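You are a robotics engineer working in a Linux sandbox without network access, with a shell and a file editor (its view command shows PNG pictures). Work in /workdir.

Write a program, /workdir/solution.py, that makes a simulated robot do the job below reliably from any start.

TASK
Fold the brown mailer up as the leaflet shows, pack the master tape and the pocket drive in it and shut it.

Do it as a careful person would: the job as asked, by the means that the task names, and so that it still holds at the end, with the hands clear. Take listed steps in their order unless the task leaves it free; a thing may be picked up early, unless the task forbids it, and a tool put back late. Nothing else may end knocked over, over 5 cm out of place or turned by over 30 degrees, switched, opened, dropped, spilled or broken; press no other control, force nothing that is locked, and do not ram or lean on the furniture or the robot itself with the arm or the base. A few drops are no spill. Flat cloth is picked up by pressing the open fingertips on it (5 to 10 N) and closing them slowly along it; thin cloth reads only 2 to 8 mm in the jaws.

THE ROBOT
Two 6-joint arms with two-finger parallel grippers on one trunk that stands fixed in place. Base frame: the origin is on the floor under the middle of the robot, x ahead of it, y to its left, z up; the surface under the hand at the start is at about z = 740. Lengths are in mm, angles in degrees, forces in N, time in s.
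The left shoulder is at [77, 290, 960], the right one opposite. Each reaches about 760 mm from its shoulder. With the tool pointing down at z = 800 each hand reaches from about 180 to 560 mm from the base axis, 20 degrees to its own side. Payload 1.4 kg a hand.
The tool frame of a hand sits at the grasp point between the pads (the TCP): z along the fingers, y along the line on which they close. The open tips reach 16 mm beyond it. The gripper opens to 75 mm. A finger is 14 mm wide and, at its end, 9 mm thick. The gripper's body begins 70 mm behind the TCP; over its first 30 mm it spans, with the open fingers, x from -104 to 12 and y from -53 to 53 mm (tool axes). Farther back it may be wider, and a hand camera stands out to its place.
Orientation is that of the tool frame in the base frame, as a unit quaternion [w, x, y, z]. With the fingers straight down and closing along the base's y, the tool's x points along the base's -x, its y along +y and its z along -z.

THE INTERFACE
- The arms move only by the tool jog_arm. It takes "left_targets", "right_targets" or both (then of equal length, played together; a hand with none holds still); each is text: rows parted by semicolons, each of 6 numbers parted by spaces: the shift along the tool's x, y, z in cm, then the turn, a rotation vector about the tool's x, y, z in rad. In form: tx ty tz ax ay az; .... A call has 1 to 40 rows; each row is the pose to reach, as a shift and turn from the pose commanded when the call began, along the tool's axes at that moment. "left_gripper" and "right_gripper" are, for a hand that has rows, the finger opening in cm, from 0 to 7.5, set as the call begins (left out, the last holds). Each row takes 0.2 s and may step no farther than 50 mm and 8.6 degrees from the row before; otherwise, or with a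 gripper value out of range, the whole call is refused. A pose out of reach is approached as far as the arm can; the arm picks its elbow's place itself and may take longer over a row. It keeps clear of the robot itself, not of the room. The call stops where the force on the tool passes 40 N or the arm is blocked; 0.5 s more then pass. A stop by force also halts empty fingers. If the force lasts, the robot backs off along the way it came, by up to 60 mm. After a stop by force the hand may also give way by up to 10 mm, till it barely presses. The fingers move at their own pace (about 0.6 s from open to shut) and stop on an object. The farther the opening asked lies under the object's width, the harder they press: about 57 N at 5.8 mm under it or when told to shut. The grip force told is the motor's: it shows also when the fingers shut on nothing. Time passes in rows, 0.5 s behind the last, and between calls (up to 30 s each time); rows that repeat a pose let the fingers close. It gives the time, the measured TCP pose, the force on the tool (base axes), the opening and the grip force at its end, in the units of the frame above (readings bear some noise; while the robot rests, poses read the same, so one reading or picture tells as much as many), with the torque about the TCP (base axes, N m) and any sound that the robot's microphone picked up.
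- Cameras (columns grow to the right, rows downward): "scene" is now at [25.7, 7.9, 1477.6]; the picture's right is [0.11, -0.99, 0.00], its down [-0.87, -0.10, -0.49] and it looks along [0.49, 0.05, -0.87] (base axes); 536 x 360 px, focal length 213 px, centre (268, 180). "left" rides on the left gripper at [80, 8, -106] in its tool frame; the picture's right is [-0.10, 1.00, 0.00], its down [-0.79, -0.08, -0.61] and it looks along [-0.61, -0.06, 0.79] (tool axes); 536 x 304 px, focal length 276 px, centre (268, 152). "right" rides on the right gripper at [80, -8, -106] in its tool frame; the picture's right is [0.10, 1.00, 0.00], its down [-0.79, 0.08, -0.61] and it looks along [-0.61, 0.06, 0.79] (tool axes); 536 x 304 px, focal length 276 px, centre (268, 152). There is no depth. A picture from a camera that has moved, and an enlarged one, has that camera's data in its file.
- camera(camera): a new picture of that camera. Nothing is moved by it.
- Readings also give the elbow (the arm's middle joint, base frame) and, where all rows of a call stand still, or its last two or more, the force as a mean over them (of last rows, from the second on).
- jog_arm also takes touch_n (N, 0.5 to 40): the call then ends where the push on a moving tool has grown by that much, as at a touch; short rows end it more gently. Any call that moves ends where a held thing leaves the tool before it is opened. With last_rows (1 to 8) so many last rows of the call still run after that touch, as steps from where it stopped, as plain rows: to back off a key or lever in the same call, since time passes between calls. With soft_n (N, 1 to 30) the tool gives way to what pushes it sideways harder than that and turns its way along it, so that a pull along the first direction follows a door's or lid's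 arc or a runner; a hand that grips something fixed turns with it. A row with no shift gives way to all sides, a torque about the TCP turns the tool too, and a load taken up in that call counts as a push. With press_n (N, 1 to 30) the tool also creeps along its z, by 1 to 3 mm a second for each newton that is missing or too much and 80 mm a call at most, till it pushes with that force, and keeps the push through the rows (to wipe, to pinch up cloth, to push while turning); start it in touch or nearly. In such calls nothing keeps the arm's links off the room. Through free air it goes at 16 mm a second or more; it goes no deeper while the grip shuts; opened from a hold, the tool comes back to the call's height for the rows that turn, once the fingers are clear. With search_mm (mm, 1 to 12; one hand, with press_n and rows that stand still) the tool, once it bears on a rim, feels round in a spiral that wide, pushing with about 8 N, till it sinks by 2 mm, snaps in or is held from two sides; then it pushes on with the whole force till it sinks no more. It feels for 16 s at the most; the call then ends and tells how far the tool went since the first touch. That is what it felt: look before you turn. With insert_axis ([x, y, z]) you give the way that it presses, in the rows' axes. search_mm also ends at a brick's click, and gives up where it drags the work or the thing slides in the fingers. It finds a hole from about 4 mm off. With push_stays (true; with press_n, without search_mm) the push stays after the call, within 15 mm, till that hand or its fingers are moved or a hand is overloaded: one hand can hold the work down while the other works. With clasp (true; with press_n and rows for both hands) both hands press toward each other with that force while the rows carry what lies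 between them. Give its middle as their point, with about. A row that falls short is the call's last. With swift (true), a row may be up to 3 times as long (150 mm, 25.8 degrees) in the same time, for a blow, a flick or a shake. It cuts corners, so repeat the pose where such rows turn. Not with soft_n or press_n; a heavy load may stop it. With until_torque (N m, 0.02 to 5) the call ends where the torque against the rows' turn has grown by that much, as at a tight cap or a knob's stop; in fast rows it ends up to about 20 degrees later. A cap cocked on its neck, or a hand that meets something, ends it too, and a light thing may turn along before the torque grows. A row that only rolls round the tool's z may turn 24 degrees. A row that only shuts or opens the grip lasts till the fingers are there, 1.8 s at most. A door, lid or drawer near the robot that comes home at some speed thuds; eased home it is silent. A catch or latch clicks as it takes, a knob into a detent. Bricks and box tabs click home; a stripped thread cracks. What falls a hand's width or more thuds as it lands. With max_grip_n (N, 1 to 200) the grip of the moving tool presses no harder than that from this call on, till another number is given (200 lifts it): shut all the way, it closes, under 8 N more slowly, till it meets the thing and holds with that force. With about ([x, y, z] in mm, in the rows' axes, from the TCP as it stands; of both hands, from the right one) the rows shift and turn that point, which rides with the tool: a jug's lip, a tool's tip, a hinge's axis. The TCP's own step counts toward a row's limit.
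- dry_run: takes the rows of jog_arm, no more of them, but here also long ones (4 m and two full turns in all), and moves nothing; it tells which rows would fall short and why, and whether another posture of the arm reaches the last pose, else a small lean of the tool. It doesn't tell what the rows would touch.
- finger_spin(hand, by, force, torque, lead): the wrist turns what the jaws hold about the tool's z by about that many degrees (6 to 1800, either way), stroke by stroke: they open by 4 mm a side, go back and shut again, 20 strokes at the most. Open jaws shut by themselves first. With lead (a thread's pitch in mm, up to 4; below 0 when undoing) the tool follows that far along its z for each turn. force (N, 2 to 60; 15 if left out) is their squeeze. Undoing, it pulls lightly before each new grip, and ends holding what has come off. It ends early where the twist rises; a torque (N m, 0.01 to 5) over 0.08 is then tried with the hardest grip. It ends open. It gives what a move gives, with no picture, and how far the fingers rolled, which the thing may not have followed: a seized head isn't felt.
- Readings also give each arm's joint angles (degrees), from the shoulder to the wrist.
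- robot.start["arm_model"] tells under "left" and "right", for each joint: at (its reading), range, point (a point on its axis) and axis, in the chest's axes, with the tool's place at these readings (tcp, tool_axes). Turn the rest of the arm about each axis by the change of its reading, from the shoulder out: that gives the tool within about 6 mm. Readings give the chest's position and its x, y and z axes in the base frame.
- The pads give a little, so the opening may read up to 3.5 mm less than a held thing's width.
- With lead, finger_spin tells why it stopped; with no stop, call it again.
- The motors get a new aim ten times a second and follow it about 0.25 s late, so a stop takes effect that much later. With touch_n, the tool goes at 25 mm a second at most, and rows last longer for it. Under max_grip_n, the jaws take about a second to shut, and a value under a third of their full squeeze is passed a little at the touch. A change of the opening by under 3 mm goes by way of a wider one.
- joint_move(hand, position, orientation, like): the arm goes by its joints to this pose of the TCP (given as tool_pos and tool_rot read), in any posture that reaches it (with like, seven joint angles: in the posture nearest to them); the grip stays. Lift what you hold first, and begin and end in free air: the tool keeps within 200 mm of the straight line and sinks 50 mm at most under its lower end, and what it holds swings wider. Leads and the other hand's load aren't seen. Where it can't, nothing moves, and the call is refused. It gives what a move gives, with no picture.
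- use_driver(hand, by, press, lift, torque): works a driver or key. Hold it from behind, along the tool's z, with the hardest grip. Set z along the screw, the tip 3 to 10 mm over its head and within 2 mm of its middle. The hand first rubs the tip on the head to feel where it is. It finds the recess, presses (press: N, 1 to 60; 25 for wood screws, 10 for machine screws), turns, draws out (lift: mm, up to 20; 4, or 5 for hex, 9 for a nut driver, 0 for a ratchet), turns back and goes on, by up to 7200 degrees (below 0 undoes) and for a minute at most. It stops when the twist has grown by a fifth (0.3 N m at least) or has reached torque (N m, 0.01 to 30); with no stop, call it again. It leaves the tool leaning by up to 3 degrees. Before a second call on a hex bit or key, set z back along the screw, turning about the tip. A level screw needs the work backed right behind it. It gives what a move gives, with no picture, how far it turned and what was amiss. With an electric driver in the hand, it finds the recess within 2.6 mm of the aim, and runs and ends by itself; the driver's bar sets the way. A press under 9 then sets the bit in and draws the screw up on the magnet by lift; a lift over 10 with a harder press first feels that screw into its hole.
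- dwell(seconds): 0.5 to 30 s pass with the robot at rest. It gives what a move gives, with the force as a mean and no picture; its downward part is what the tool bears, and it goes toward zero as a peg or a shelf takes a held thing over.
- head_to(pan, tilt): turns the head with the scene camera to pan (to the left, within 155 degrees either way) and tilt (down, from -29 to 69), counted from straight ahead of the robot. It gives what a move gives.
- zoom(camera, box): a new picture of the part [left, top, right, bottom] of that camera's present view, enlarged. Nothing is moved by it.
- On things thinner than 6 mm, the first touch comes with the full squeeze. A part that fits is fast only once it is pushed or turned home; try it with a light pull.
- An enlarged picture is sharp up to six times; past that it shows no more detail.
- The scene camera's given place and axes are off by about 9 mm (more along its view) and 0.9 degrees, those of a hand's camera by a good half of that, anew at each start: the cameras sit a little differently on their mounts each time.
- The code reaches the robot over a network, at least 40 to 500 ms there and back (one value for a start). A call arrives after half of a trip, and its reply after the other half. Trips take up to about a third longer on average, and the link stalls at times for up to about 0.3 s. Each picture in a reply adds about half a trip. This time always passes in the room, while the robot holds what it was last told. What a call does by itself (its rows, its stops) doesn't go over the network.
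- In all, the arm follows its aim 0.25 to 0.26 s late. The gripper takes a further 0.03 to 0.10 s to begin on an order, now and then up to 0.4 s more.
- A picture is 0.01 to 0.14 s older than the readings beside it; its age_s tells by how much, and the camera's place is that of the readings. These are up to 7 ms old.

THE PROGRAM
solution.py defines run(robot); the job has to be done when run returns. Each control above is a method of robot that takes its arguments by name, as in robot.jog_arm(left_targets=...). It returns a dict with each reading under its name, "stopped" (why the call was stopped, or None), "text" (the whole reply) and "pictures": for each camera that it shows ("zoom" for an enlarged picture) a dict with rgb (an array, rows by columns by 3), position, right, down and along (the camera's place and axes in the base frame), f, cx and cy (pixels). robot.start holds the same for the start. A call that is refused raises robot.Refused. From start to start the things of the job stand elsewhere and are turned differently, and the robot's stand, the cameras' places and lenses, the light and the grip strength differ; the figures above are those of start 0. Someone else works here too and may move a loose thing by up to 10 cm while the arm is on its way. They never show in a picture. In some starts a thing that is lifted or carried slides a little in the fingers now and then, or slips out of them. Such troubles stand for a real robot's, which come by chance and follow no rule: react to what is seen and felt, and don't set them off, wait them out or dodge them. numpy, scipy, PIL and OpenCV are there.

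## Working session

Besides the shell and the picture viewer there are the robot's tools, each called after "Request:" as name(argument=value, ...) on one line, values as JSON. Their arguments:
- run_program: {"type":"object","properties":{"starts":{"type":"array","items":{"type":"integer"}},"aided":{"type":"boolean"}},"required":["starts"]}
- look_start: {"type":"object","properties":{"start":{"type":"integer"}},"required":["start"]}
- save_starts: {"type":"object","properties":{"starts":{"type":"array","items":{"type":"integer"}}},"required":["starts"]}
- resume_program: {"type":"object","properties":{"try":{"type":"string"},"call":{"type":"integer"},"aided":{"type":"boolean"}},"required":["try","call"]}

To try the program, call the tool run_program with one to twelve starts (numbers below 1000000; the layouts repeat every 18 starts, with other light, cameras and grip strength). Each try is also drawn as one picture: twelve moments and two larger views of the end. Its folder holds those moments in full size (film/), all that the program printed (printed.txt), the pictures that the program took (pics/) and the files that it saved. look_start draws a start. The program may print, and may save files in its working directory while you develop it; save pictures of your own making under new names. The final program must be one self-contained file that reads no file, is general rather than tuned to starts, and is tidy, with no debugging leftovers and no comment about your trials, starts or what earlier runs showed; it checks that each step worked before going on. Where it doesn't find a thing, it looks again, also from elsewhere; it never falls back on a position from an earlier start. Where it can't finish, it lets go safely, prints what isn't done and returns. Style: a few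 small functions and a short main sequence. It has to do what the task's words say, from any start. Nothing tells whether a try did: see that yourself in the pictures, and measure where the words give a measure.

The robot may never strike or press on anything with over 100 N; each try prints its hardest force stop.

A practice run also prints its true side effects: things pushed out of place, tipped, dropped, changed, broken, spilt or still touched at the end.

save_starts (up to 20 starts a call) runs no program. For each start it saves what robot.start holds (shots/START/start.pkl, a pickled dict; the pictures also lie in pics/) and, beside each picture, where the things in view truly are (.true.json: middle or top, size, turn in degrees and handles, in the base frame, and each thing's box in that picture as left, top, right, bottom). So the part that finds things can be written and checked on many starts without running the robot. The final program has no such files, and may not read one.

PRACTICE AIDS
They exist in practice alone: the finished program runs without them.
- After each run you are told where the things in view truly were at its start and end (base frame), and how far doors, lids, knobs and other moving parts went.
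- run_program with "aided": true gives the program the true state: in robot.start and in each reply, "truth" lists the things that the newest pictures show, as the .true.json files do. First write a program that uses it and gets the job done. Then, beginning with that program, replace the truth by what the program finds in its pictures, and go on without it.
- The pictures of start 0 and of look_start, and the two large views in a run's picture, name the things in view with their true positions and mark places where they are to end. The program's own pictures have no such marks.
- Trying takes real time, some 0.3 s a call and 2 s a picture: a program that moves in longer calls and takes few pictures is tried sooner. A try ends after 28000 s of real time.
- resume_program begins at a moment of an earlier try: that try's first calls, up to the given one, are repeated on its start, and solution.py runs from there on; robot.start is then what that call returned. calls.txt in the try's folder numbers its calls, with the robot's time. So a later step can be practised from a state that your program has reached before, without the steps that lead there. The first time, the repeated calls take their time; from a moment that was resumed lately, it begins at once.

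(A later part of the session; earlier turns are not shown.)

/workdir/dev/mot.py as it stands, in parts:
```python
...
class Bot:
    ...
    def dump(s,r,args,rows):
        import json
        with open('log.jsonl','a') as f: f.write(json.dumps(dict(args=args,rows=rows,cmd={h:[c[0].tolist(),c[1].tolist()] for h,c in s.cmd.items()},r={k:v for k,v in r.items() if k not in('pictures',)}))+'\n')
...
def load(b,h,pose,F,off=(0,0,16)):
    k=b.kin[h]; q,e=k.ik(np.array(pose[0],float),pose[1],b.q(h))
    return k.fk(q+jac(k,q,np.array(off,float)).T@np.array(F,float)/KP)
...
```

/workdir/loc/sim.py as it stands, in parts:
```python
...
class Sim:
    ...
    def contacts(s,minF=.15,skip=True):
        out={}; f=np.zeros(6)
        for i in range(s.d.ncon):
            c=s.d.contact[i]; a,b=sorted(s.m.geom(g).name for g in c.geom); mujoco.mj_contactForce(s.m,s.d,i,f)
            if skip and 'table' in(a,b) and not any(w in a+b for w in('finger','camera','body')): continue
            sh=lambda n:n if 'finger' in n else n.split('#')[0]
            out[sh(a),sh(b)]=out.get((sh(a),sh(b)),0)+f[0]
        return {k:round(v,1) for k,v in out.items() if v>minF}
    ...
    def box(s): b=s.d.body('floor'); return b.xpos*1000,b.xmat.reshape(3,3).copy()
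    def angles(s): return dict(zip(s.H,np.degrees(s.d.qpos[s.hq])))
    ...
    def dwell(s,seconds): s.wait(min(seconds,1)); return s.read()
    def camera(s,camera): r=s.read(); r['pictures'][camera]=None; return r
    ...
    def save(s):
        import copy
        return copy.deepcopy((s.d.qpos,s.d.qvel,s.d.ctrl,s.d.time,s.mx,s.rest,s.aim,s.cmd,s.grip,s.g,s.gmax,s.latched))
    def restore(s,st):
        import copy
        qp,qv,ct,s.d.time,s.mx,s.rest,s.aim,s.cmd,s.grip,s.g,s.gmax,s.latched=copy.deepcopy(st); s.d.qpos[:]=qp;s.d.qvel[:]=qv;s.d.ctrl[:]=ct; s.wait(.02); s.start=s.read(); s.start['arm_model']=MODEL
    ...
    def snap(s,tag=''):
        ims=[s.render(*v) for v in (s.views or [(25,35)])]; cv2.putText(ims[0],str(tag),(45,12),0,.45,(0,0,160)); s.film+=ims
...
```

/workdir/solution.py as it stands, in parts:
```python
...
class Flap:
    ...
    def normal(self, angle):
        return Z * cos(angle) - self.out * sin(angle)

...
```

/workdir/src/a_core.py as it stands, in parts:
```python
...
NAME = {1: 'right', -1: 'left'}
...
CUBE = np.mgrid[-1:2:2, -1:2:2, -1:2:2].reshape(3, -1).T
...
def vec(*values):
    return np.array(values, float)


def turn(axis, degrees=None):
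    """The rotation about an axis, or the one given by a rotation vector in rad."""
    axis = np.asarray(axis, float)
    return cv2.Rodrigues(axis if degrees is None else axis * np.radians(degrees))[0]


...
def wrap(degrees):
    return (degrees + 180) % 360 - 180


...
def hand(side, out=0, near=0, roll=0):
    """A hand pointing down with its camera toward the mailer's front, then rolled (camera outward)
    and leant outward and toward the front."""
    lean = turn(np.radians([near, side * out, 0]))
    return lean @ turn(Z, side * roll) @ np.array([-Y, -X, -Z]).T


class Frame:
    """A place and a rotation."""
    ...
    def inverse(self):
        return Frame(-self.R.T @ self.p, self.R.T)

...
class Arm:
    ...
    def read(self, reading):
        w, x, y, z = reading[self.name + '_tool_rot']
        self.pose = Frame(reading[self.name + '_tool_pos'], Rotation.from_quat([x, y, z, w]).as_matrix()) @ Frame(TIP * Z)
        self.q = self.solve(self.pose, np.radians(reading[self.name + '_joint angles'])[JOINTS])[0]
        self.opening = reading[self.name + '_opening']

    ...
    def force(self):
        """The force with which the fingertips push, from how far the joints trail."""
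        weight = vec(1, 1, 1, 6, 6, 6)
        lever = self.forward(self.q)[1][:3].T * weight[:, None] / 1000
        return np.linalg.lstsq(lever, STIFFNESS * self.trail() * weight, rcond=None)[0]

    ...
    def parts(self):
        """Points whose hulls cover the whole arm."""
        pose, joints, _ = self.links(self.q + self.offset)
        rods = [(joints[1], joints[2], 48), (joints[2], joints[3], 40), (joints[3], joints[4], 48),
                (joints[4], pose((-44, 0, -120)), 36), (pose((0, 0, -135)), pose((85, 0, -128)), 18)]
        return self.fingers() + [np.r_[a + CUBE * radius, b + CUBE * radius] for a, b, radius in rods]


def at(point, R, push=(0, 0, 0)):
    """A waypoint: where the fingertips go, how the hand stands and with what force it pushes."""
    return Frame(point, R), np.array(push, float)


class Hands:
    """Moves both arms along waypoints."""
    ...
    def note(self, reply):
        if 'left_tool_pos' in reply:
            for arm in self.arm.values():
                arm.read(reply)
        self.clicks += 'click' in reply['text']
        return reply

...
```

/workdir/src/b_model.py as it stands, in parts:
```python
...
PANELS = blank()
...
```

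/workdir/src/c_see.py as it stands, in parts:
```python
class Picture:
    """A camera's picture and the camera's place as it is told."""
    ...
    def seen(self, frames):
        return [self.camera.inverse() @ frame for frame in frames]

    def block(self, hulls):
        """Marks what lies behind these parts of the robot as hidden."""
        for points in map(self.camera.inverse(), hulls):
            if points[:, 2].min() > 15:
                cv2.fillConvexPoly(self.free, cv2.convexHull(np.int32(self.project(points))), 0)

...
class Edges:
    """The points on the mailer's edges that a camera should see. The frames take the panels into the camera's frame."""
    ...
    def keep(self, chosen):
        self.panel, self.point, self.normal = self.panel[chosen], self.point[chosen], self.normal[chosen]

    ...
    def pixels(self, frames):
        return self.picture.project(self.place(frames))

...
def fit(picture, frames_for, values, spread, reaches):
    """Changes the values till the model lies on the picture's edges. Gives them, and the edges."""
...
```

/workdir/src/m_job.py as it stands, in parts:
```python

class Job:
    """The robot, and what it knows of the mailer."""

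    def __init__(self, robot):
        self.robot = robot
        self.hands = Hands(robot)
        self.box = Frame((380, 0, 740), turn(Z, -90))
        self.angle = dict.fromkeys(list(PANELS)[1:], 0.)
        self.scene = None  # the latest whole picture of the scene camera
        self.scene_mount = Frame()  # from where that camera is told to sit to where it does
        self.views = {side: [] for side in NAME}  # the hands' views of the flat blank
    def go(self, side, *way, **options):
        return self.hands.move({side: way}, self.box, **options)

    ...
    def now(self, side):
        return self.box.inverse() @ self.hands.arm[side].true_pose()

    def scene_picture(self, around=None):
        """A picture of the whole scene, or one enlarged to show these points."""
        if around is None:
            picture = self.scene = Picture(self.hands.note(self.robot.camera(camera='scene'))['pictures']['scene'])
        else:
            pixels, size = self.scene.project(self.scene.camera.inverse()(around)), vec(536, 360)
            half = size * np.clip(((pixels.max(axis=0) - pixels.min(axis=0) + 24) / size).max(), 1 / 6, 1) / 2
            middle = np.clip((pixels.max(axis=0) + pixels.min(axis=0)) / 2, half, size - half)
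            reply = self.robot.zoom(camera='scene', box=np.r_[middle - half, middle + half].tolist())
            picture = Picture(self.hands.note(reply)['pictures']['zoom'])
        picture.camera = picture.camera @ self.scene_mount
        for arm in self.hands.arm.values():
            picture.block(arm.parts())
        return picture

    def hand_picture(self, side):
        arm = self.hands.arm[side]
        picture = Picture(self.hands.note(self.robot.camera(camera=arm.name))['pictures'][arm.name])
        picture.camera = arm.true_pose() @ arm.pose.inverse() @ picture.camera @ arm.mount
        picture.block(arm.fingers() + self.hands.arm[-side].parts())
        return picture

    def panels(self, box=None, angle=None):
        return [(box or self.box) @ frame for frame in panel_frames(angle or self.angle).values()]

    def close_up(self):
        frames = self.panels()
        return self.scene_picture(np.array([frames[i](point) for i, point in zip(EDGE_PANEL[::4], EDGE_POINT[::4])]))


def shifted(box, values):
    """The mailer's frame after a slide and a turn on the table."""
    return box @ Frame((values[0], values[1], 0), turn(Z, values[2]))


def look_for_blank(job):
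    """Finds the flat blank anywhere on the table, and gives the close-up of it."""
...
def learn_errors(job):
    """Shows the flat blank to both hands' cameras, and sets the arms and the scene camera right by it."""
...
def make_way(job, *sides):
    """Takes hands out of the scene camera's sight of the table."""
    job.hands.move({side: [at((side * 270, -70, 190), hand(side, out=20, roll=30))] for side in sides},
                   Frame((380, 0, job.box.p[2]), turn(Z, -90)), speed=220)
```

View /workdir/pics/s.png

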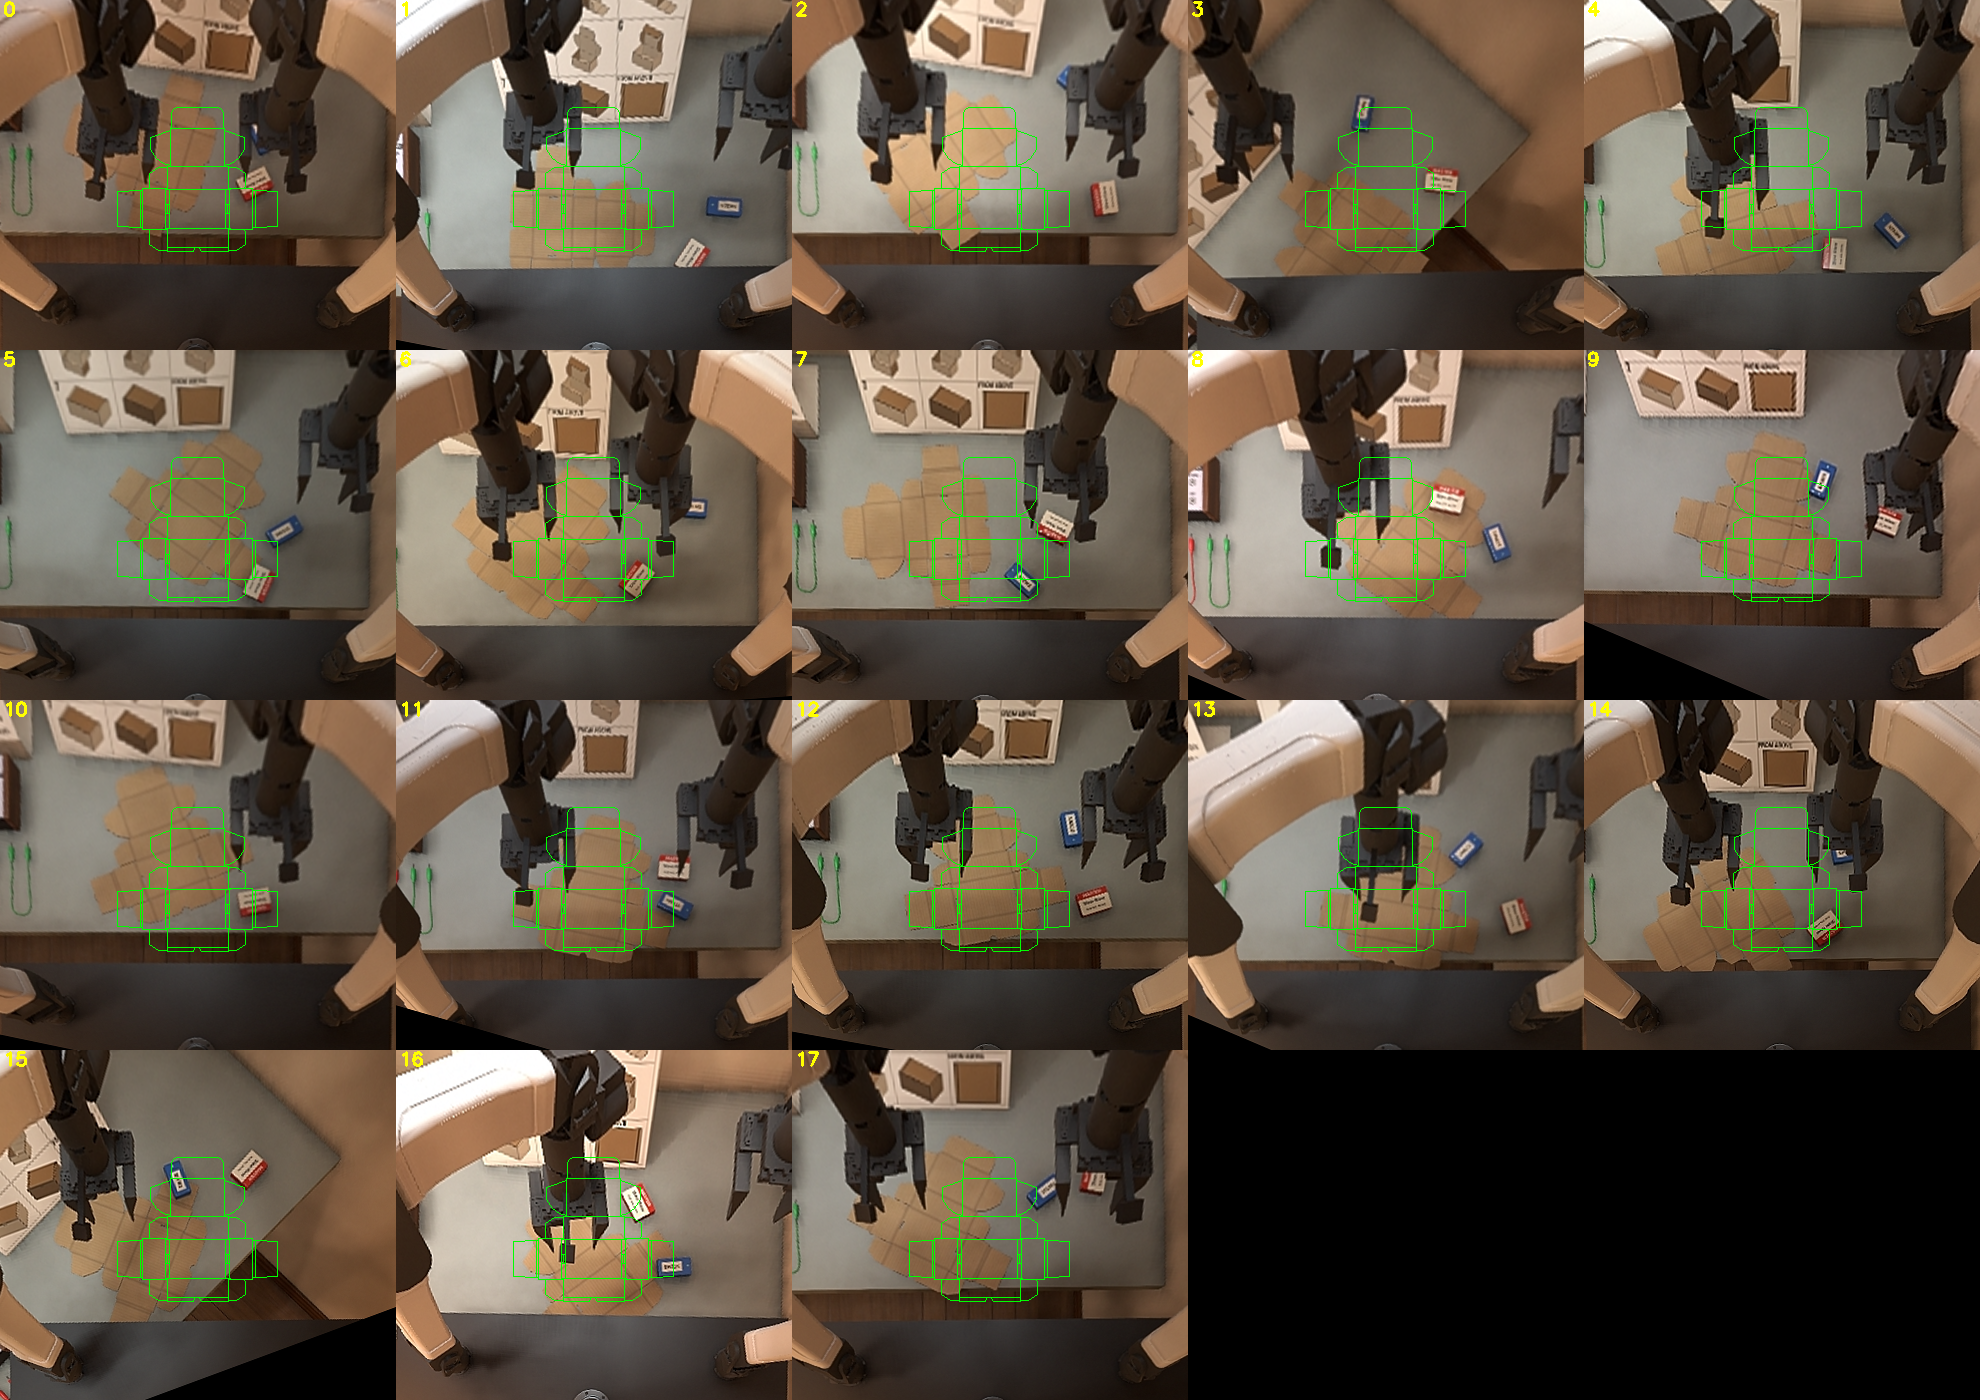

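```bash
cd /workdir; cat >> src/m_job.py <<'E'


def family(names):
    """The numbers of these panels and of all that hang on them."""
    names = set(names)
    for name, panel in PANELS.items():
        if panel[0] in names:
            names.add(name)
    return [i for i, name in enumerate(PANELS) if name in names]


def search_place(job, picture, unsure, reach):
    """Slides and turns the model on the table till the panels whose angles are known lie on the picture."""
    slides = np.mgrid[-reach:reach + 1:4, -reach:reach + 1:4].reshape(2, -1).T
    best = (-1,)
    for yaw in np.arange(-(reach // 8), reach // 8 + 1) * 3:
        frames = [picture.seen(job.panels(shifted(job.box, (*slide, yaw)))) for slide in ((0, 0), (1, 0), (0, 1))]
        edges = Edges(picture, frames[0])
        edges.keep(~np.isin(edges.panel, family(unsure)))
        drift = np.stack([edges.pixels(f) - edges.pixels(frames[0]) for f in frames[1:]], axis=1)
        score = edges.score(frames[0], slides @ drift, 2.5).sum(axis=0)
        best = max(best, (score.max(), *slides[score.argmax()], yaw))
    job.box = shifted(job.box, best[1:])


def search_angle(job, picture, name, angles, unsure):
    """Tries the angles for one crease and keeps the one that suits the picture best."""
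    def merit(angle):
        frames = picture.seen(job.panels(angle={**job.angle, name: angle}))
        edges = Edges(picture, frames)
        edges.keep(~np.isin(edges.panel, family(unsure)))
        return (edges.score(frames, np.linspace(-2, 2, 3)[:, None] * edges.normal[:, None], 1.2).max(axis=1) - .15).sum()
    job.angle[name] = max(angles, key=merit)


def look(job, unsure=None, reach=24):
    """Measures the mailer's place and all its angles. Unsure gives a range for those that may have changed much."""
    unsure = unsure or {}
    picture = job.close_up(reach + 20, [{name: ends[i] for name, ends in unsure.items()} for i in (0, 1)])
    search_place(job, picture, unsure, reach)
    for i, (name, (low, high)) in enumerate(unsure.items()):
        search_angle(job, picture, name, np.arange(low, high + 1, 2 if name == 'back wall' else 4), list(unsure)[i + 1:])
    names, start = list(job.angle), vec(*job.angle.values())

    def frames_for(values):
        return picture.seen(job.panels(shifted(job.box, values), dict(zip(names, start + values[3:]))))
    spread = np.r_[4, 4, 2, np.where(np.abs(start) > 3, 5., 1.5)]
    values, edges = fit(picture, frames_for, np.zeros(len(spread)), spread, (8, 5, 3))
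    job.box, job.angle = shifted(job.box, values), dict(zip(names, start + values[3:]))
    job.fit = (edges.weight > .25).mean()
    looked(job, picture)
    if job.fit < .45 and reach < 100:
        look(job, unsure, 112)
E
python3 - <<'E'
s=open('/workdir/src/m_job.py').read()
a=s.index('    def close_up'); b=s.index('def shifted')
s=s[:a]+'''    def close_up(self, margin=25, changes=({},)):
        """An enlarged picture of the mailer, wide enough for it with each of these changes of its angles."""
        points = [frame(np.insert(panel[3], 2, 0, axis=1)) for change in changes
                  for frame, panel in zip(self.panels(angle={**self.angle, **change}), PANELS.values())]
        return self.scene_picture((np.concatenate(points)[:, None] + CUBE * (margin, margin, 0)).reshape(-1, 3))


'''+s[b:]
s=s.replace("pixels.min(axis=0) + 24) / size","pixels.min(axis=0)) / size")
s=s.replace("        for arm in self.hands.arm.values():\n            picture.block(arm.parts())","        picture.block([SHOULDER_PLATE, *self.hands.arm[1].parts(), *self.hands.arm[-1].parts()])")
s=s.replace("\n\nclass Job:","\n\nSHOULDER_PLATE = vec(100, 0, 850) + CUBE * (78, 400, 3)\n\n\nclass Job:")
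open('/workdir/src/m_job.py','w').write(s)
E
cat > src/x_dev.py <<'E'


# ---- development helpers (truth based)
import pickle
np.set_printoptions(precision=1, suppress=True, linewidth=200)
TRUTH, MARGIN, MARKS, CALLS = {}, {}, {}, [0]
def SIM(r): return type(r).__name__ == 'Sim'
def say(*a): print(*a)
def ini(n): return ''.join(w[0] for w in n.split())
_note = Hands.note
def _dev_note(self, reply):
    CALLS[0] += 1
    for t in TRUTH.values(): t['old'] = 1
    for t in reply.get('truth') or []:
        TRUTH[t['name'].replace('brown mailer ', '')] = dict(t)
    self.last = reply if 'time_s' in reply else getattr(self, 'last', {})
    if reply.get('stopped'): print('STOPPED', reply['stopped'])
    for line in reply['text'].split('\n'):
        if 'sound' in line or 'click' in line or 'thud' in line: print('  HEARD', line[:150])
    return _note(self, reply)
Hands.note = _dev_note
def _dev_check(self, arm, q, miss):
    m = np.degrees(np.minimum(q - arm.limits[0], arm.limits[1] - q))
    if miss > 1 or m.min() < 3: MARGIN[arm.name] = (round(miss), np.degrees(q).round().tolist())
Hands.check = _dev_check
def tru(k):
    for n, t in TRUTH.items():
        if ini(n) == k and 'now' in t: return '%.0f%s' % (t['now'], '?' if 'old' in t else '')
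    return '-'
def report(job, tag, names='', *sides):
    m = TRUTH.get('brown mailer'); r = job.robot
    s = '%-9s #%d t=%.0f ' % (tag, CALLS[0], job.hands.last.get('time_s', 0))
    if m: s += 'box %s %.0f/%s%s ' % (np.round(m['centre']).astype(int), m['yaw'], m['tilt'], '?' if 'old' in m else '')
    s += ' '.join('%s=%s' % (k, tru(k)) for k in names.split())
    for side in sides:
        a = job.hands.arm[side]; s += ' %s %s F %s op %.1f' % (a.name[0].upper(), job.now(side).p, job.box.R.T @ a.force(), a.opening)
    if MARGIN: s += ' LIMIT %s' % MARGIN; MARGIN.clear()
    if SIM(r):
        if r.hits: s += ' HITS ' + ', '.join('%s|%s %.0f' % (*k, v) for k, v in r.hits.items()); r.hits = {}
        if getattr(r, 'showc', 0): s += ' C ' + ', '.join('%s|%s %.1f' % (*k, v) for k, v in r.contacts().items())
        if getattr(r, 'auto', 0): r.snap(tag)
    if not (SIM(r) and getattr(r, 'quiet', 0)): print(s)
def looked(job, picture=None):
    m = TRUTH.get('brown mailer')
    s = 'look      #%d fit %.2f box %s %.1f' % (CALLS[0], job.fit, job.box.p, job.box.yaw)
    if m: s += ' err %s %.1f tilt %s' % (job.box.p[:2] - m['centre'][:2], wrap(job.box.yaw - m['yaw']), m['tilt'])
    if not (SIM(job.robot) and getattr(job.robot, 'quiet', 0)): print(s, ' '.join('%s=%.0f(%s)' % (ini(n), a, tru(ini(n))) for n, a in job.angle.items() if abs(a) > 4))
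    if picture is not None:
        frames = picture.seen(job.panels()); im = np.uint8(picture.rgb[..., ::-1] * (.8 + .2 * picture.free[..., None]))
        for u, v in Edges(picture, frames).pixels(frames): im[int(round(v)) % 360, int(round(u)) % 536] = (0, 255, 0)
        cv2.imwrite('look%03d.png' % CALLS[0], im)
        pickle.dump((picture.rgb.astype(np.uint8), picture.free.astype(np.uint8), picture.camera.p, picture.camera.R, picture.f, picture.centre, job.box.p, job.box.R, job.angle, {k: dict(v) for k, v in TRUTH.items()}), open('look%03d.pkl' % CALLS[0], 'wb'))
_hinit = Hands.__init__
def _dev_init(self, robot):
    robot.start.setdefault('arm_model', MODEL)
    robot.start.setdefault('chest position', [0, 0, 960]); robot.start.setdefault('chest axes', np.eye(3))
    _hinit(self, robot)
Hands.__init__ = _dev_init
def shot(job, point=(0, 0, 30), rad=150):
    if not SIM(job.robot): job.scene_picture(job.box(vec(*point) + CUBE * (rad, rad, 0)))
def hshot(job, side):
    if not SIM(job.robot): job.hand_picture(side)
def _pack(v): return ('F', v.p.tolist(), v.R.tolist()) if isinstance(v, Frame) else ('A', v.tolist()) if isinstance(v, np.ndarray) else ('D', {k: _pack(x) for k, x in v.items()}) if isinstance(v, dict) else ('V', float(v) if isinstance(v, np.floating) else v)
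def _unpack(v): return Frame(*v[1:]) if v[0] == 'F' else np.array(v[1]) if v[0] == 'A' else {k: _unpack(x) for k, x in v[1].items()} if v[0] == 'D' else v[1]
def state(job):
    return _pack(dict(calls=CALLS[0], job={k: v for k, v in vars(job).items() if k not in ('robot', 'hands', 'scene', 'views')},
                      scene=job.scene and dict(camera=job.scene.camera, f=job.scene.f, centre=job.scene.centre),
                      arms={s: {k: getattr(a, k) for k in ('sent', 'aim', 'push', 'offset', 'mount')} for s, a in job.hands.arm.items()}))
def mark(job, name):
    if SIM(job.robot): pickle.dump((job.robot.save(), state(job)), open(f'/workdir/loc/{name}.pkl', 'wb')); return
    MARKS[name] = state(job); pickle.dump(MARKS, open('marks.pkl', 'wb')); print('MARK', name, CALLS[0])
def resumed(robot, st):
    job = Job(robot); st = _unpack(st); vars(job).update(st['job']); CALLS[0] = st['calls']
    for s, d in st['arms'].items(): vars(job.hands.arm[s]).update(d)
    if st['scene']: job.scene = Picture.__new__(Picture); vars(job.scene).update(st['scene'])
    return job
E
cat > dev/mk.sh <<'E'
#!/bin/bash
# usage: dev/mk.sh main.py [RUN MARK]  (development build with truth helpers; STATE = the mark of that run)
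cd /workdir; (cat src/a_core.py src/b_model.py src/c_see.py dev/model.py src/m_job.py src/x_dev.py src/o_*.py src/p_*.py
if [ -n "$2" ]; then python3 -c "
import pickle,glob,sys
f=sorted(glob.glob('runs/$2*/marks.pkl'))[-1]; s=pickle.load(open(f,'rb'))['$3']; print('STATE =',repr(s)); print('resume',f,s[1]['calls'][1],file=sys.stderr)"; else echo "STATE = None"; fi
cat "$1") > solution.py
E
cat > loc/h.py <<'E'
import sys,time,glob,pickle; sys.path.insert(0,'/workdir/loc')
import sim as SM
from sim import Sim
def _rd(s,stopped=None,_o=Sim.read):
    r=_o(s,stopped); r['chest position']=[0,0,960]; r['chest axes']=[[1,0,0],[0,1,0],[0,0,1]]; return r
Sim.read=_rd
MODEL=SM.MODEL; STATE=None
for f in ['a_core','b_model','c_see','m_job','x_dev']+[p[13:-3] for p in sorted(glob.glob('/workdir/src/[op]_*.py'))]: exec(compile(open(f'/workdir/src/{f}.py').read(),f,'exec'))
FLEX=0.
def look(job,unsure=None,reach=24):
    job.hands.note(job.robot.dwell(.3)); m=TRUTH['brown mailer']; job.box=Frame([*m['centre'][:2],740],turn(Z,m['yaw'])); job.angle={n:TRUTH[n]['now'] for n in job.angle}; job.fit=1; looked(job)
def resume(s,name):
    st,A=pickle.load(open(f'/workdir/loc/{name}.pkl','rb')); s.restore(st); return resumed(s,A)
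def fresh(s):
    job=Job(s); look(job); return job
E
cat > dev/m3.py <<'E'
def run(robot):
    job = Job(robot)
    job.hands.note(robot.head_to(pan=0, tilt=62))
    make_way(job, 1, -1)
    look_for_blank(job)
    print(learn_errors(job))
    look(job); mark(job, 'cal')
    for s in NAME:
        R = hand(s, out=10)
        p = job.box.inverse()(vec(370, -s * 60, 743))
        Rb = job.box.R.T @ turn(Z, -90) @ R
        job.go(s, at(p + 60 * Z, Rb), at(p + 15 * Z, Rb), grip=0, speed=200); report(job, 'above', '', s)
        job.go(s, at(p - 8 * Z, Rb), speed=40); report(job, 'touch', '', s); hshot(job, s)
        job.go(s, at(job.now(s).p, Rb, -25 * Z), speed=40); report(job, 'press', '', s); hshot(job, s)
        job.go(s, at(job.now(s).p, Rb), at(p + 80 * Z, Rb))
        make_way(job, s)
    look(job)
E
dev/mk.sh dev/m3.py
```

```text
(no output)
```

Request:
run_program(starts=[12,17,3], aided=true)

```text
start 12: the program ran to its end; ended at 90 s after 44 calls; force stops 0; side effects: none; picture: runs/022_start12/film.png
truly, at the start (base frame, mm): brown mailer middle [378.0, 2.0, 741.0], turned -80.0 degrees; master tape middle [363.0, -278.0, 748.0], turned -73.0 degrees; brown mailer inside top [382.0, 3.0, 743.0], turned -80.0 degrees; pocket drive middle [552.0, -222.0, 748.0], turned 9.0 degrees; brown mailer left outer wall middle [358.0, 114.0, 741.0], turned to -0.0 degrees (shut 90.0, open 0.0); brown mailer left front ear middle [280.0, 89.0, 741.0], turned to -0.0 degrees (shut 90.0, open 0.0); brown mailer left wall top middle [352.0, 148.0, 741.0], turned to -0.0 degrees (shut 90.0, open 0.0); brown mailer left inner wall middle [346.0, 180.0, 741.0], turned to -0.0 degrees (shut 90.0, open 0.0); brown mailer front wall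 middle [298.0, -12.0, 741.0], turned to 0.0 degrees (shut 90.0, open 0.0); brown mailer left back ear middle [439.0, 117.0, 741.0], turned to 0.0 degrees (shut 90.0, open 0.0); brown mailer back wall middle [459.0, 17.0, 741.0], turned to -0.0 degrees (shut 90.0, open 0.0); brown mailer right inner wall middle [410.0, -176.0, 741.0], turned to -0.0 degrees (shut 90.0, open 0.0); brown mailer right front ear middle [317.0, -113.0, 741.0], turned to -0.0 degrees (shut 90.0, open 0.0); brown mailer right wall top middle [404.0, -143.0, 741.0], turned to -0.0 degrees (shut 90.0, open 0.0); brown mailer right outer wall middle [398.0, -110.0, 741.0], turned to -0.0 degrees (shut 90.0, open 0.0); brown mailer left lid wing middle [521.0, 124.0, 741.0], turned to 0.0 degrees (shut 90.0, open 0.0)
truly, at the end (base frame, mm): brown mailer middle [378.0, 2.0, 742.0], turned -80.0 degrees; master tape middle [363.0, -278.0, 748.0], turned -73.0 degrees; brown mailer inside top [382.0, 3.0, 743.0], turned -80.0 degrees; pocket drive middle [552.0, -222.0, 748.0], turned 9.0 degrees; brown mailer left inner wall middle [346.0, 180.0, 742.0], turned to -0.0 degrees (shut 90.0, open 0.0); brown mailer left wall top middle [352.0, 148.0, 742.0], turned to -0.0 degrees (shut 90.0, open 0.0); brown mailer right inner wall middle [410.0, -176.0, 742.0], turned to -0.0 degrees (shut 90.0, open 0.0); green synth lead middle [378.0, 412.0, 743.0]; brown mailer left outer wall middle [358.0, 114.0, 742.0], turned to 0.0 degrees (shut 90.0, open 0.0); brown mailer right wall top middle [404.0, -143.0, 742.0], turned to -0.0 degrees (shut 90.0, open 0.0); brown mailer right front ear middle [317.0, -113.0, 742.0], turned to 0.1 degrees (shut 90.0, open 0.0); brown mailer left front ear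 middle [280.0, 89.0, 742.0], turned to 0.0 degrees (shut 90.0, open 0.0); brown mailer left back ear middle [439.0, 117.0, 742.0], turned to 0.0 degrees (shut 90.0, open 0.0); green plug middle [473.0, 391.0, 746.0], turned -90.0 degrees; brown mailer right outer wall middle [398.0, -110.0, 742.0], turned to 0.0 degrees (shut 90.0, open 0.0); green plug middle [473.0, 433.0, 746.0], turned -90.0 degrees
truly, parts that move: brown mailer left outer wall turns from 90 (shut) to 0 (open) degrees: -0 at the start, -0 to -0 on the way, 0 at the end; brown mailer left front ear turns from 90 (shut) to 0 (open) degrees: -0 at the start, -0 to -0 on the way, 0 at the end; brown mailer left wall top turns from 90 (shut) to 0 (open) degrees: -0 at the start, -0 to -0 on the way, -0 at the end; brown mailer left inner wall turns from 90 (shut) to 0 (open) degrees: -0 at the start, -0 to -0 on the way, -0 at the end; brown mailer front wall turns from 90 (shut) to 0 (open) degrees: 0 at the start, 0 to 0.1 on the way, 0.1 at the end; brown mailer left back ear turns from 90 (shut) to 0 (open) degrees: 0 at the start, 0 to 0 on the way, 0 at the end; brown mailer back wall turns from 90 (shut) to 0 (open) degrees: -0 at the start, -0 to -0 on the way, 0 at the end; brown mailer right inner wall turns from 90 (shut) to 0 (open) degrees: -0 at the start, -0 to -0 on the way, -0 at the end
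view 1 276 0.94 [-6.9  8.5 -4.6  1.2 -1.   0.8]
view 1 244 0.95 [-5.   9.7 -6.1  0.8 -1.4  1.4]
view 1 224 0.91 [ -1.   -0.6 -11.6   0.9   0.    1.8]
view 1 281 0.86 [-8.   0.6 -4.8  1.  -0.5  0.5]
view 1 242 0.96 [-6.3  9.6 -2.7  1.3 -1.5  0.4]
view -1 272 0.95 [-16.1  -4.9  12.5  -4.   -1.3  -0.7]
view -1 279 0.94 [-11.9  -7.4  16.   -3.5  -1.7   0.4]
view -1 304 0.84 [-9.1 12.3 24.9 -2.5  1.9  2.7]
view -1 318 0.92 [-21.5   9.8  11.4  -4.9   1.3  -2. ]
view -1 216 0.97 [-12.9  -7.4   9.7  -3.2  -1.6  -1.2]
calibrated [ -2.5  -7.6   2.    2.2   2.2  -0.8   1.1  -1.7   0.2  -1.1  -0.6  -2.2   1.2   0.1  -0.1   0.1  -1.9  -0.2   1.2   3.2  -0.4  -0.3   1.2  -2.8 -11.3   0.1  -0.1   0.3] rms 0.64
scene [-5.6 -9.3  6.4 -0.3  0.6  1.8]
True
look      #29 fit 0.84 box [368.7  11.  742.2] -77.4 err [-9.3  9. ] 2.6 tilt 0 
MARK cal 29
above     #30 t=67 box [378   2 741] -80/0  R [ 66.9 -14.1  19.3] F [ 0.1 -0.1 -1.1] op 0.1
touch     #31 t=68 box [378   2 741] -80/0  R [ 67.4 -14.6   2.6] F [-0.8  0.1 -4. ] op 0.1
press     #33 t=71 box [378   2 741] -80/0  R [ 67.3 -14.6   2.3] F [  0.2  -0.6 -24.8] op 0.1
above     #37 t=79 box [378   2 741] -80/0  L [-44.4  16.1  19.1] F [ 0.5 -0.  -1.5] op 0.0
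touch     #38 t=81 box [378   2 741] -80/0  L [-44.9  14.3   3.1] F [ 1.5 -0.  -4.7] op 0.0
press     #40 t=83 box [378   2 741] -80/0  L [-44.5  14.    0.3] F [  0.6   1.4 -23.8] op 0.0
look      #44 fit 0.83 box [368.6  11.1 742.2] -77.4 err [-9.4  9.1] 2.6 tilt 0

start 17: the program ran to its end; ended at 72 s after 44 calls; force stops 0; side effects: none; picture: runs/022_start17/film.png
truly, at the start (base frame, mm): brown mailer middle [397.0, 154.0, 741.0], turned -116.0 degrees; master tape middle [545.0, -265.0, 748.0], turned -12.0 degrees; brown mailer inside top [400.0, 152.0, 743.0], turned -116.0 degrees; pocket drive middle [508.0, -141.0, 748.0], turned -53.0 degrees; brown mailer front wall middle [324.0, 190.0, 741.0], turned to 0.0 degrees (shut 90.0, open 0.0); brown mailer right front ear middle [279.0, 98.0, 741.0], turned to -0.0 degrees (shut 90.0, open 0.0); brown mailer right outer wall middle [346.0, 52.0, 741.0], turned to -0.0 degrees (shut 90.0, open 0.0); brown mailer left front ear middle [370.0, 282.0, 741.0], turned to -0.0 degrees (shut 90.0, open 0.0); brown mailer back wall middle [470.0, 118.0, 741.0], turned to -0.0 degrees (shut 90.0, open 0.0); brown mailer left outer wall middle [447.0, 256.0, 741.0], turned to -0.0 degrees (shut 90.0, open 0.0); brown mailer right wall top middle [331.0, 22.0, 741.0], turned to -0.0 degrees (shut 90.0, open 0.0); brown mailer right back ear middle [424.0, 27.0, 741.0], turned to 0.0 degrees (shut 90.0, open 0.0); brown mailer left wall top middle [462.0, 287.0, 741.0], turned to -0.0 degrees (shut 90.0, open 0.0); brown mailer left back ear middle [514.0, 210.0, 741.0], turned to 0.0 degrees (shut 90.0, open 0.0); brown mailer right inner wall middle [317.0, -8.0, 741.0], turned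 to -0.0 degrees (shut 90.0, open 0.0); brown mailer left inner wall middle [477.0, 316.0, 741.0], turned to -0.0 degrees (shut 90.0, open 0.0)
truly, at the end (base frame, mm): brown mailer middle [397.0, 154.0, 742.0], turned -116.0 degrees; master tape middle [545.0, -265.0, 748.0], turned -12.0 degrees; brown mailer inside top [400.0, 152.0, 743.0], turned -116.0 degrees; pocket drive middle [508.0, -141.0, 748.0], turned -53.0 degrees; brown mailer left front ear middle [370.0, 282.0, 742.0], turned to -0.0 degrees (shut 90.0, open 0.0); brown mailer front wall middle [323.0, 190.0, 742.0], turned to 0.0 degrees (shut 90.0, open 0.0); brown mailer left outer wall middle [447.0, 256.0, 742.0], turned to 0.0 degrees (shut 90.0, open 0.0); brown mailer left wall top middle [462.0, 287.0, 742.0], turned to -0.0 degrees (shut 90.0, open 0.0); brown mailer left inner wall middle [477.0, 316.0, 742.0], turned to -0.0 degrees (shut 90.0, open 0.0); brown mailer right front ear middle [279.0, 98.0, 742.0], turned to 0.0 degrees (shut 90.0, open 0.0); brown mailer left back ear middle [514.0, 210.0, 742.0], turned to -0.0 degrees (shut 90.0, open 0.0); green synth lead middle [378.0, 512.0, 743.0]; brown mailer back wall middle [470.0, 118.0, 742.0], turned to 0.0 degrees (shut 90.0, open 0.0); brown mailer right outer wall middle [346.0, 52.0, 742.0], turned to 0.0 degrees (shut 90.0, open 0.0); brown mailer right inner wall middle [317.0, -8.0, 742.0], turned to -0.0 degrees (shut 90.0, open 0.0); green plug middle [473.0, 491.0, 746.0], turned -90.0 degrees
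truly, parts that move: brown mailer front wall turns from 90 (shut) to 0 (open) degrees: 0 at the start, 0 to 0 on the way, 0 at the end; brown mailer right front ear turns from 90 (shut) to 0 (open) degrees: -0 at the start, -0 to -0 on the way, 0 at the end; brown mailer right outer wall turns from 90 (shut) to 0 (open) degrees: -0 at the start, -0 to -0 on the way, 0 at the end; brown mailer left front ear turns from 90 (shut) to 0 (open) degrees: -0 at the start, -0 to -0 on the way, -0 at the end; brown mailer back wall turns from 90 (shut) to 0 (open) degrees: -0 at the start, -0 to -0 on the way, 0 at the end; brown mailer left outer wall turns from 90 (shut) to 0 (open) degrees: -0 at the start, -0 to -0 on the way, 0 at the end; brown mailer right wall top turns from 90 (shut) to 0 (open) degrees: -0 at the start, -0 to -0 on the way, -0 at the end; brown mailer right back ear turns from 90 (shut) to 0 (open) degrees: 0 at the start, 0 to 0.1 on the way, 0.1 at the end
view 1 286 0.93 [  2.5 -12.2  -9.9  -2.    3.8   1.9]
view 1 249 0.93 [ -0.5 -11.8 -10.9  -2.3   4.3   0.9]
view 1 301 0.87 [12.6 -2.4  4.  -4.2  0.2 -1.6]
view 1 326 0.9 [ 16.   -3.1 -11.   -2.4   1.3   2.4]
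view 1 187 0.84 [  0.9 -14.4 -10.3  -0.3   3.4   2.1]
view -1 284 0.87 [-1.9 -3.4 -5.6  2.5  0.7  3.7]
view -1 197 0.85 [-2.8 -4.7 -3.4  2.6  1.3  2.5]
view -1 216 0.86 [ 3.4 -2.2 -4.2  3.1 -2.5  0.5]
view -1 321 0.79 [ 5.5 -3.6 -6.2  2.4 -0.9  4. ]
view -1 235 0.91 [ 0.  -3.6 -8.8  1.7  1.4  4.6]
calibrated [16.3  6.6 -3.3  1.1 -2.1 -0.3  1.1  3.2  2.2  1.2  0.7  2.   2.6 -0.1  0.1  0.1  1.7 -0.5  0.7 -3.  -2.2  1.7  2.1  7.   4.1  0.1 -0.2 -0. ] rms 0.59
scene [-2.2 -2.1 -7.1  0.4 -1.  -2.9]
True
look      #29 fit 0.90 box [399.5 137.4 741.1] -118.7 err [  2.5 -16.6] -2.7 tilt 0 
MARK cal 29
above     #30 t=55 box [397 154 741] -116/0  R [186.2  69.1  19. ] F [ 0.  -0.2 -0.7] op 0.1
touch     #31 t=56 box [397 154 741] -116/0  R [185.5  69.7  -0.1] F [-0.7 -0.4 -2.6] op 0.1
press     #33 t=58 box [397 154 741] -116/0  R [185.3  70.2  -1.6] F [ -1.3   0.2 -24.1] op 0.1
above     #37 t=65 box [397 154 741] -116/0  L [82.7 12.3 18.1] F [-0.2 -0.2 -0.2] op 0.0
touch     #38 t=66 box [397 154 741] -116/0  L [82.9 11.7  3.2] F [ 0.6  0.2 -4. ] op 0.0
press     #40 t=68 box [397 154 741] -116/0  L [81.  10.3  3.1] F [ -0.9  -1.5 -25.1] op 0.0
look      #44 fit 0.89 box [399.5 137.4 741.1] -118.6 err [  2.5 -16.6] -2.6 tilt 0

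start 3: the program ran to its end; ended at 82 s after 44 calls; force stops 0; side effects: none; picture: runs/022_start3/film.png
truly, at the start (base frame, mm): brown mailer middle [311.0, 96.0, 742.0], turned 54.0 degrees; master tape middle [423.0, -137.0, 748.0], turned -99.0 degrees; brown mailer inside top [308.0, 98.0, 743.0], turned 54.0 degrees; pocket drive middle [607.0, 62.0, 748.0], turned -12.0 degrees; brown mailer right back ear middle [306.0, 226.0, 742.0], turned to -0.0 degrees (shut 90.0, open 0.0); brown mailer right outer wall middle [378.0, 187.0, 742.0], turned to -0.0 degrees (shut 90.0, open 0.0); brown mailer right wall top middle [398.0, 215.0, 742.0], turned to -0.0 degrees (shut 90.0, open 0.0); brown mailer right inner wall middle [418.0, 241.0, 742.0], turned to -0.0 degrees (shut 90.0, open 0.0); brown mailer right lid wing middle [236.0, 268.0, 742.0], turned to -0.0 degrees (shut 90.0, open 0.0); brown mailer back wall middle [245.0, 144.0, 742.0], turned to -0.1 degrees (shut 90.0, open 0.0); brown mailer right front ear middle [436.0, 131.0, 742.0], turned to 0.0 degrees (shut 90.0, open 0.0); brown mailer lid middle [180.0, 192.0, 742.0], turned to -0.0 degrees (shut 90.0, open 0.0); brown mailer front wall middle [377.0, 47.0, 742.0], turned to -0.0 degrees (shut 90.0, open 0.0); mailer leaflet middle [460.0, 471.0, 873.0], turned -42.0 degrees; brown mailer left back ear middle [185.0, 60.0, 742.0], turned to -0.0 degrees (shut 90.0, open 0.0); brown mailer left outer wall middle [243.0, 4.0, 742.0], turned to -0.0 degrees (shut 90.0, open 0.0)
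truly, at the end (base frame, mm): brown mailer middle [311.0, 96.0, 742.0], turned 54.0 degrees; master tape middle [423.0, -137.0, 748.0], turned -99.0 degrees; brown mailer inside top [308.0, 98.0, 743.0], turned 54.0 degrees; pocket drive middle [607.0, 62.0, 748.0], turned -12.0 degrees; brown mailer right back ear middle [306.0, 226.0, 742.0], turned to -0.0 degrees (shut 90.0, open 0.0); brown mailer right wall top middle [398.0, 215.0, 742.0], turned to -0.0 degrees (shut 90.0, open 0.0); brown mailer right inner wall middle [418.0, 241.0, 742.0], turned to -0.0 degrees (shut 90.0, open 0.0); brown mailer right outer wall middle [378.0, 187.0, 742.0], turned to 0.0 degrees (shut 90.0, open 0.0); brown mailer right lid wing middle [236.0, 268.0, 742.0], turned to -0.0 degrees (shut 90.0, open 0.0); brown mailer back wall middle [245.0, 144.0, 742.0], turned to -0.0 degrees (shut 90.0, open 0.0); brown mailer lid middle [180.0, 192.0, 742.0], turned to 0.0 degrees (shut 90.0, open 0.0); mailer leaflet middle [460.0, 471.0, 873.0], turned -42.0 degrees; brown mailer right front ear middle [436.0, 131.0, 742.0], turned to 0.0 degrees (shut 90.0, open 0.0); brown mailer tuck flap middle [118.0, 237.0, 741.0], turned to 0.0 degrees (shut 90.0, open 0.0); brown mailer front wall middle [377.0, 47.0, 742.0], turned to 0.0 degrees (shut 90.0, open 0.0); brown mailer left back ear middle [185.0, 60.0, 742.0], turned to -0.0 degrees (shut 90.0, open 0.0)
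truly, parts that move: brown mailer right back ear turns from 90 (shut) to 0 (open) degrees: -0 at the start, -0 to -0 on the way, -0 at the end; brown mailer right outer wall turns from 90 (shut) to 0 (open) degrees: -0 at the start, -0 to -0 on the way, 0 at the end; brown mailer right wall top turns from 90 (shut) to 0 (open) degrees: -0 at the start, -0 to -0 on the way, -0 at the end; brown mailer right inner wall turns from 90 (shut) to 0 (open) degrees: -0 at the start, -0 to -0 on the way, -0 at the end; brown mailer right lid wing turns from 90 (shut) to 0 (open) degrees: -0 at the start, -0 to -0 on the way, -0 at the end; brown mailer back wall turns from 90 (shut) to 0 (open) degrees: -0.1 at the start, -0.1 to -0 on the way, -0 at the end; brown mailer right front ear turns from 90 (shut) to 0 (open) degrees: 0 at the start, 0 to 0 on the way, 0 at the end; brown mailer lid turns from 90 (shut) to 0 (open) degrees: -0 at the start, -0 to -0 on the way, 0 at the end
view 1 283 0.97 [ 6.  12.6  6.5  1.4 -2.3  0.9]
view 1 192 0.96 [ 6.5 10.1 12.4  0.9 -2.7  1.6]
view 1 282 0.81 [-15.7   2.7   0.2   2.1  -0.4   2.7]
view 1 235 0.94 [-6.7  9.2 10.9  2.  -1.  -0.4]
view 1 184 0.96 [11.4 16.4 -0.9  1.8 -2.4  0.5]
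view -1 284 0.89 [ 9.1  7.6  7.6 -3.8 -4.2  0.4]
view -1 209 0.95 [13.3 10.   4.6 -3.3 -5.   1.9]
view -1 316 0.82 [12.8  2.9  1.9 -3.7 -0.2  4.8]
view -1 292 0.87 [ 5.   3.6  7.3 -5.2 -1.6 -1.5]
view -1 180 0.89 [10.5  4.4 11.9 -3.6 -4.2 -1.1]
calibrated [18.6 13.5  2.   2.6  3.4 -0.6  1.3 -3.5  0.1 -0.1  0.4  5.5  2.9  0.2 -0.3 -0.4 -2.3 -0.   1.1  4.3  1.5  1.2  0.3 -2.9 -4.3 -0.4  0.2 -0. ] rms 0.64
scene [ 6.9  1.1  0.6 -0.2  1.4  1.6]
True
look      #29 fit 0.91 box [297.4 107.3 742.6] 57.3 err [-13.6  11.3] 3.3 tilt 0 
MARK cal 29
above     #30 t=61 box [311  96 742] 54/0  R [ -99.6 -151.6   17.1] F [-0.   0.1 -0.6] op 0.0
touch     #31 t=62 box [311  96 742] 54/0  R [ -99.5 -152.1   -2.2] F [ 0.3  0.4 -2.3] op 0.0
press     #33 t=64 box [311  96 742] 54/0  R [ -99.  -151.8   -0.4] F [ -1.    0.7 -25.5] op 0.0
above     #37 t=72 box [311  96 742] 54/0  L [  0.2 -89.1  17.3] F [-0.2 -0.  -0.8] op 0.0
touch     #38 t=74 box [311  96 742] 54/0  L [ -0.3 -88.7   2.4] F [-1.1 -0.9 -4.5] op 0.0
press     #40 t=76 box [311  96 742] 54/0  L [ -0.5 -88.7  -0.9] F [  0.   -1.7 -23.4] op 0.0
look      #44 fit 0.90 box [297.4 107.3 742.6] 57.3 err [-13.6  11.3] 3.3 tilt 0
```

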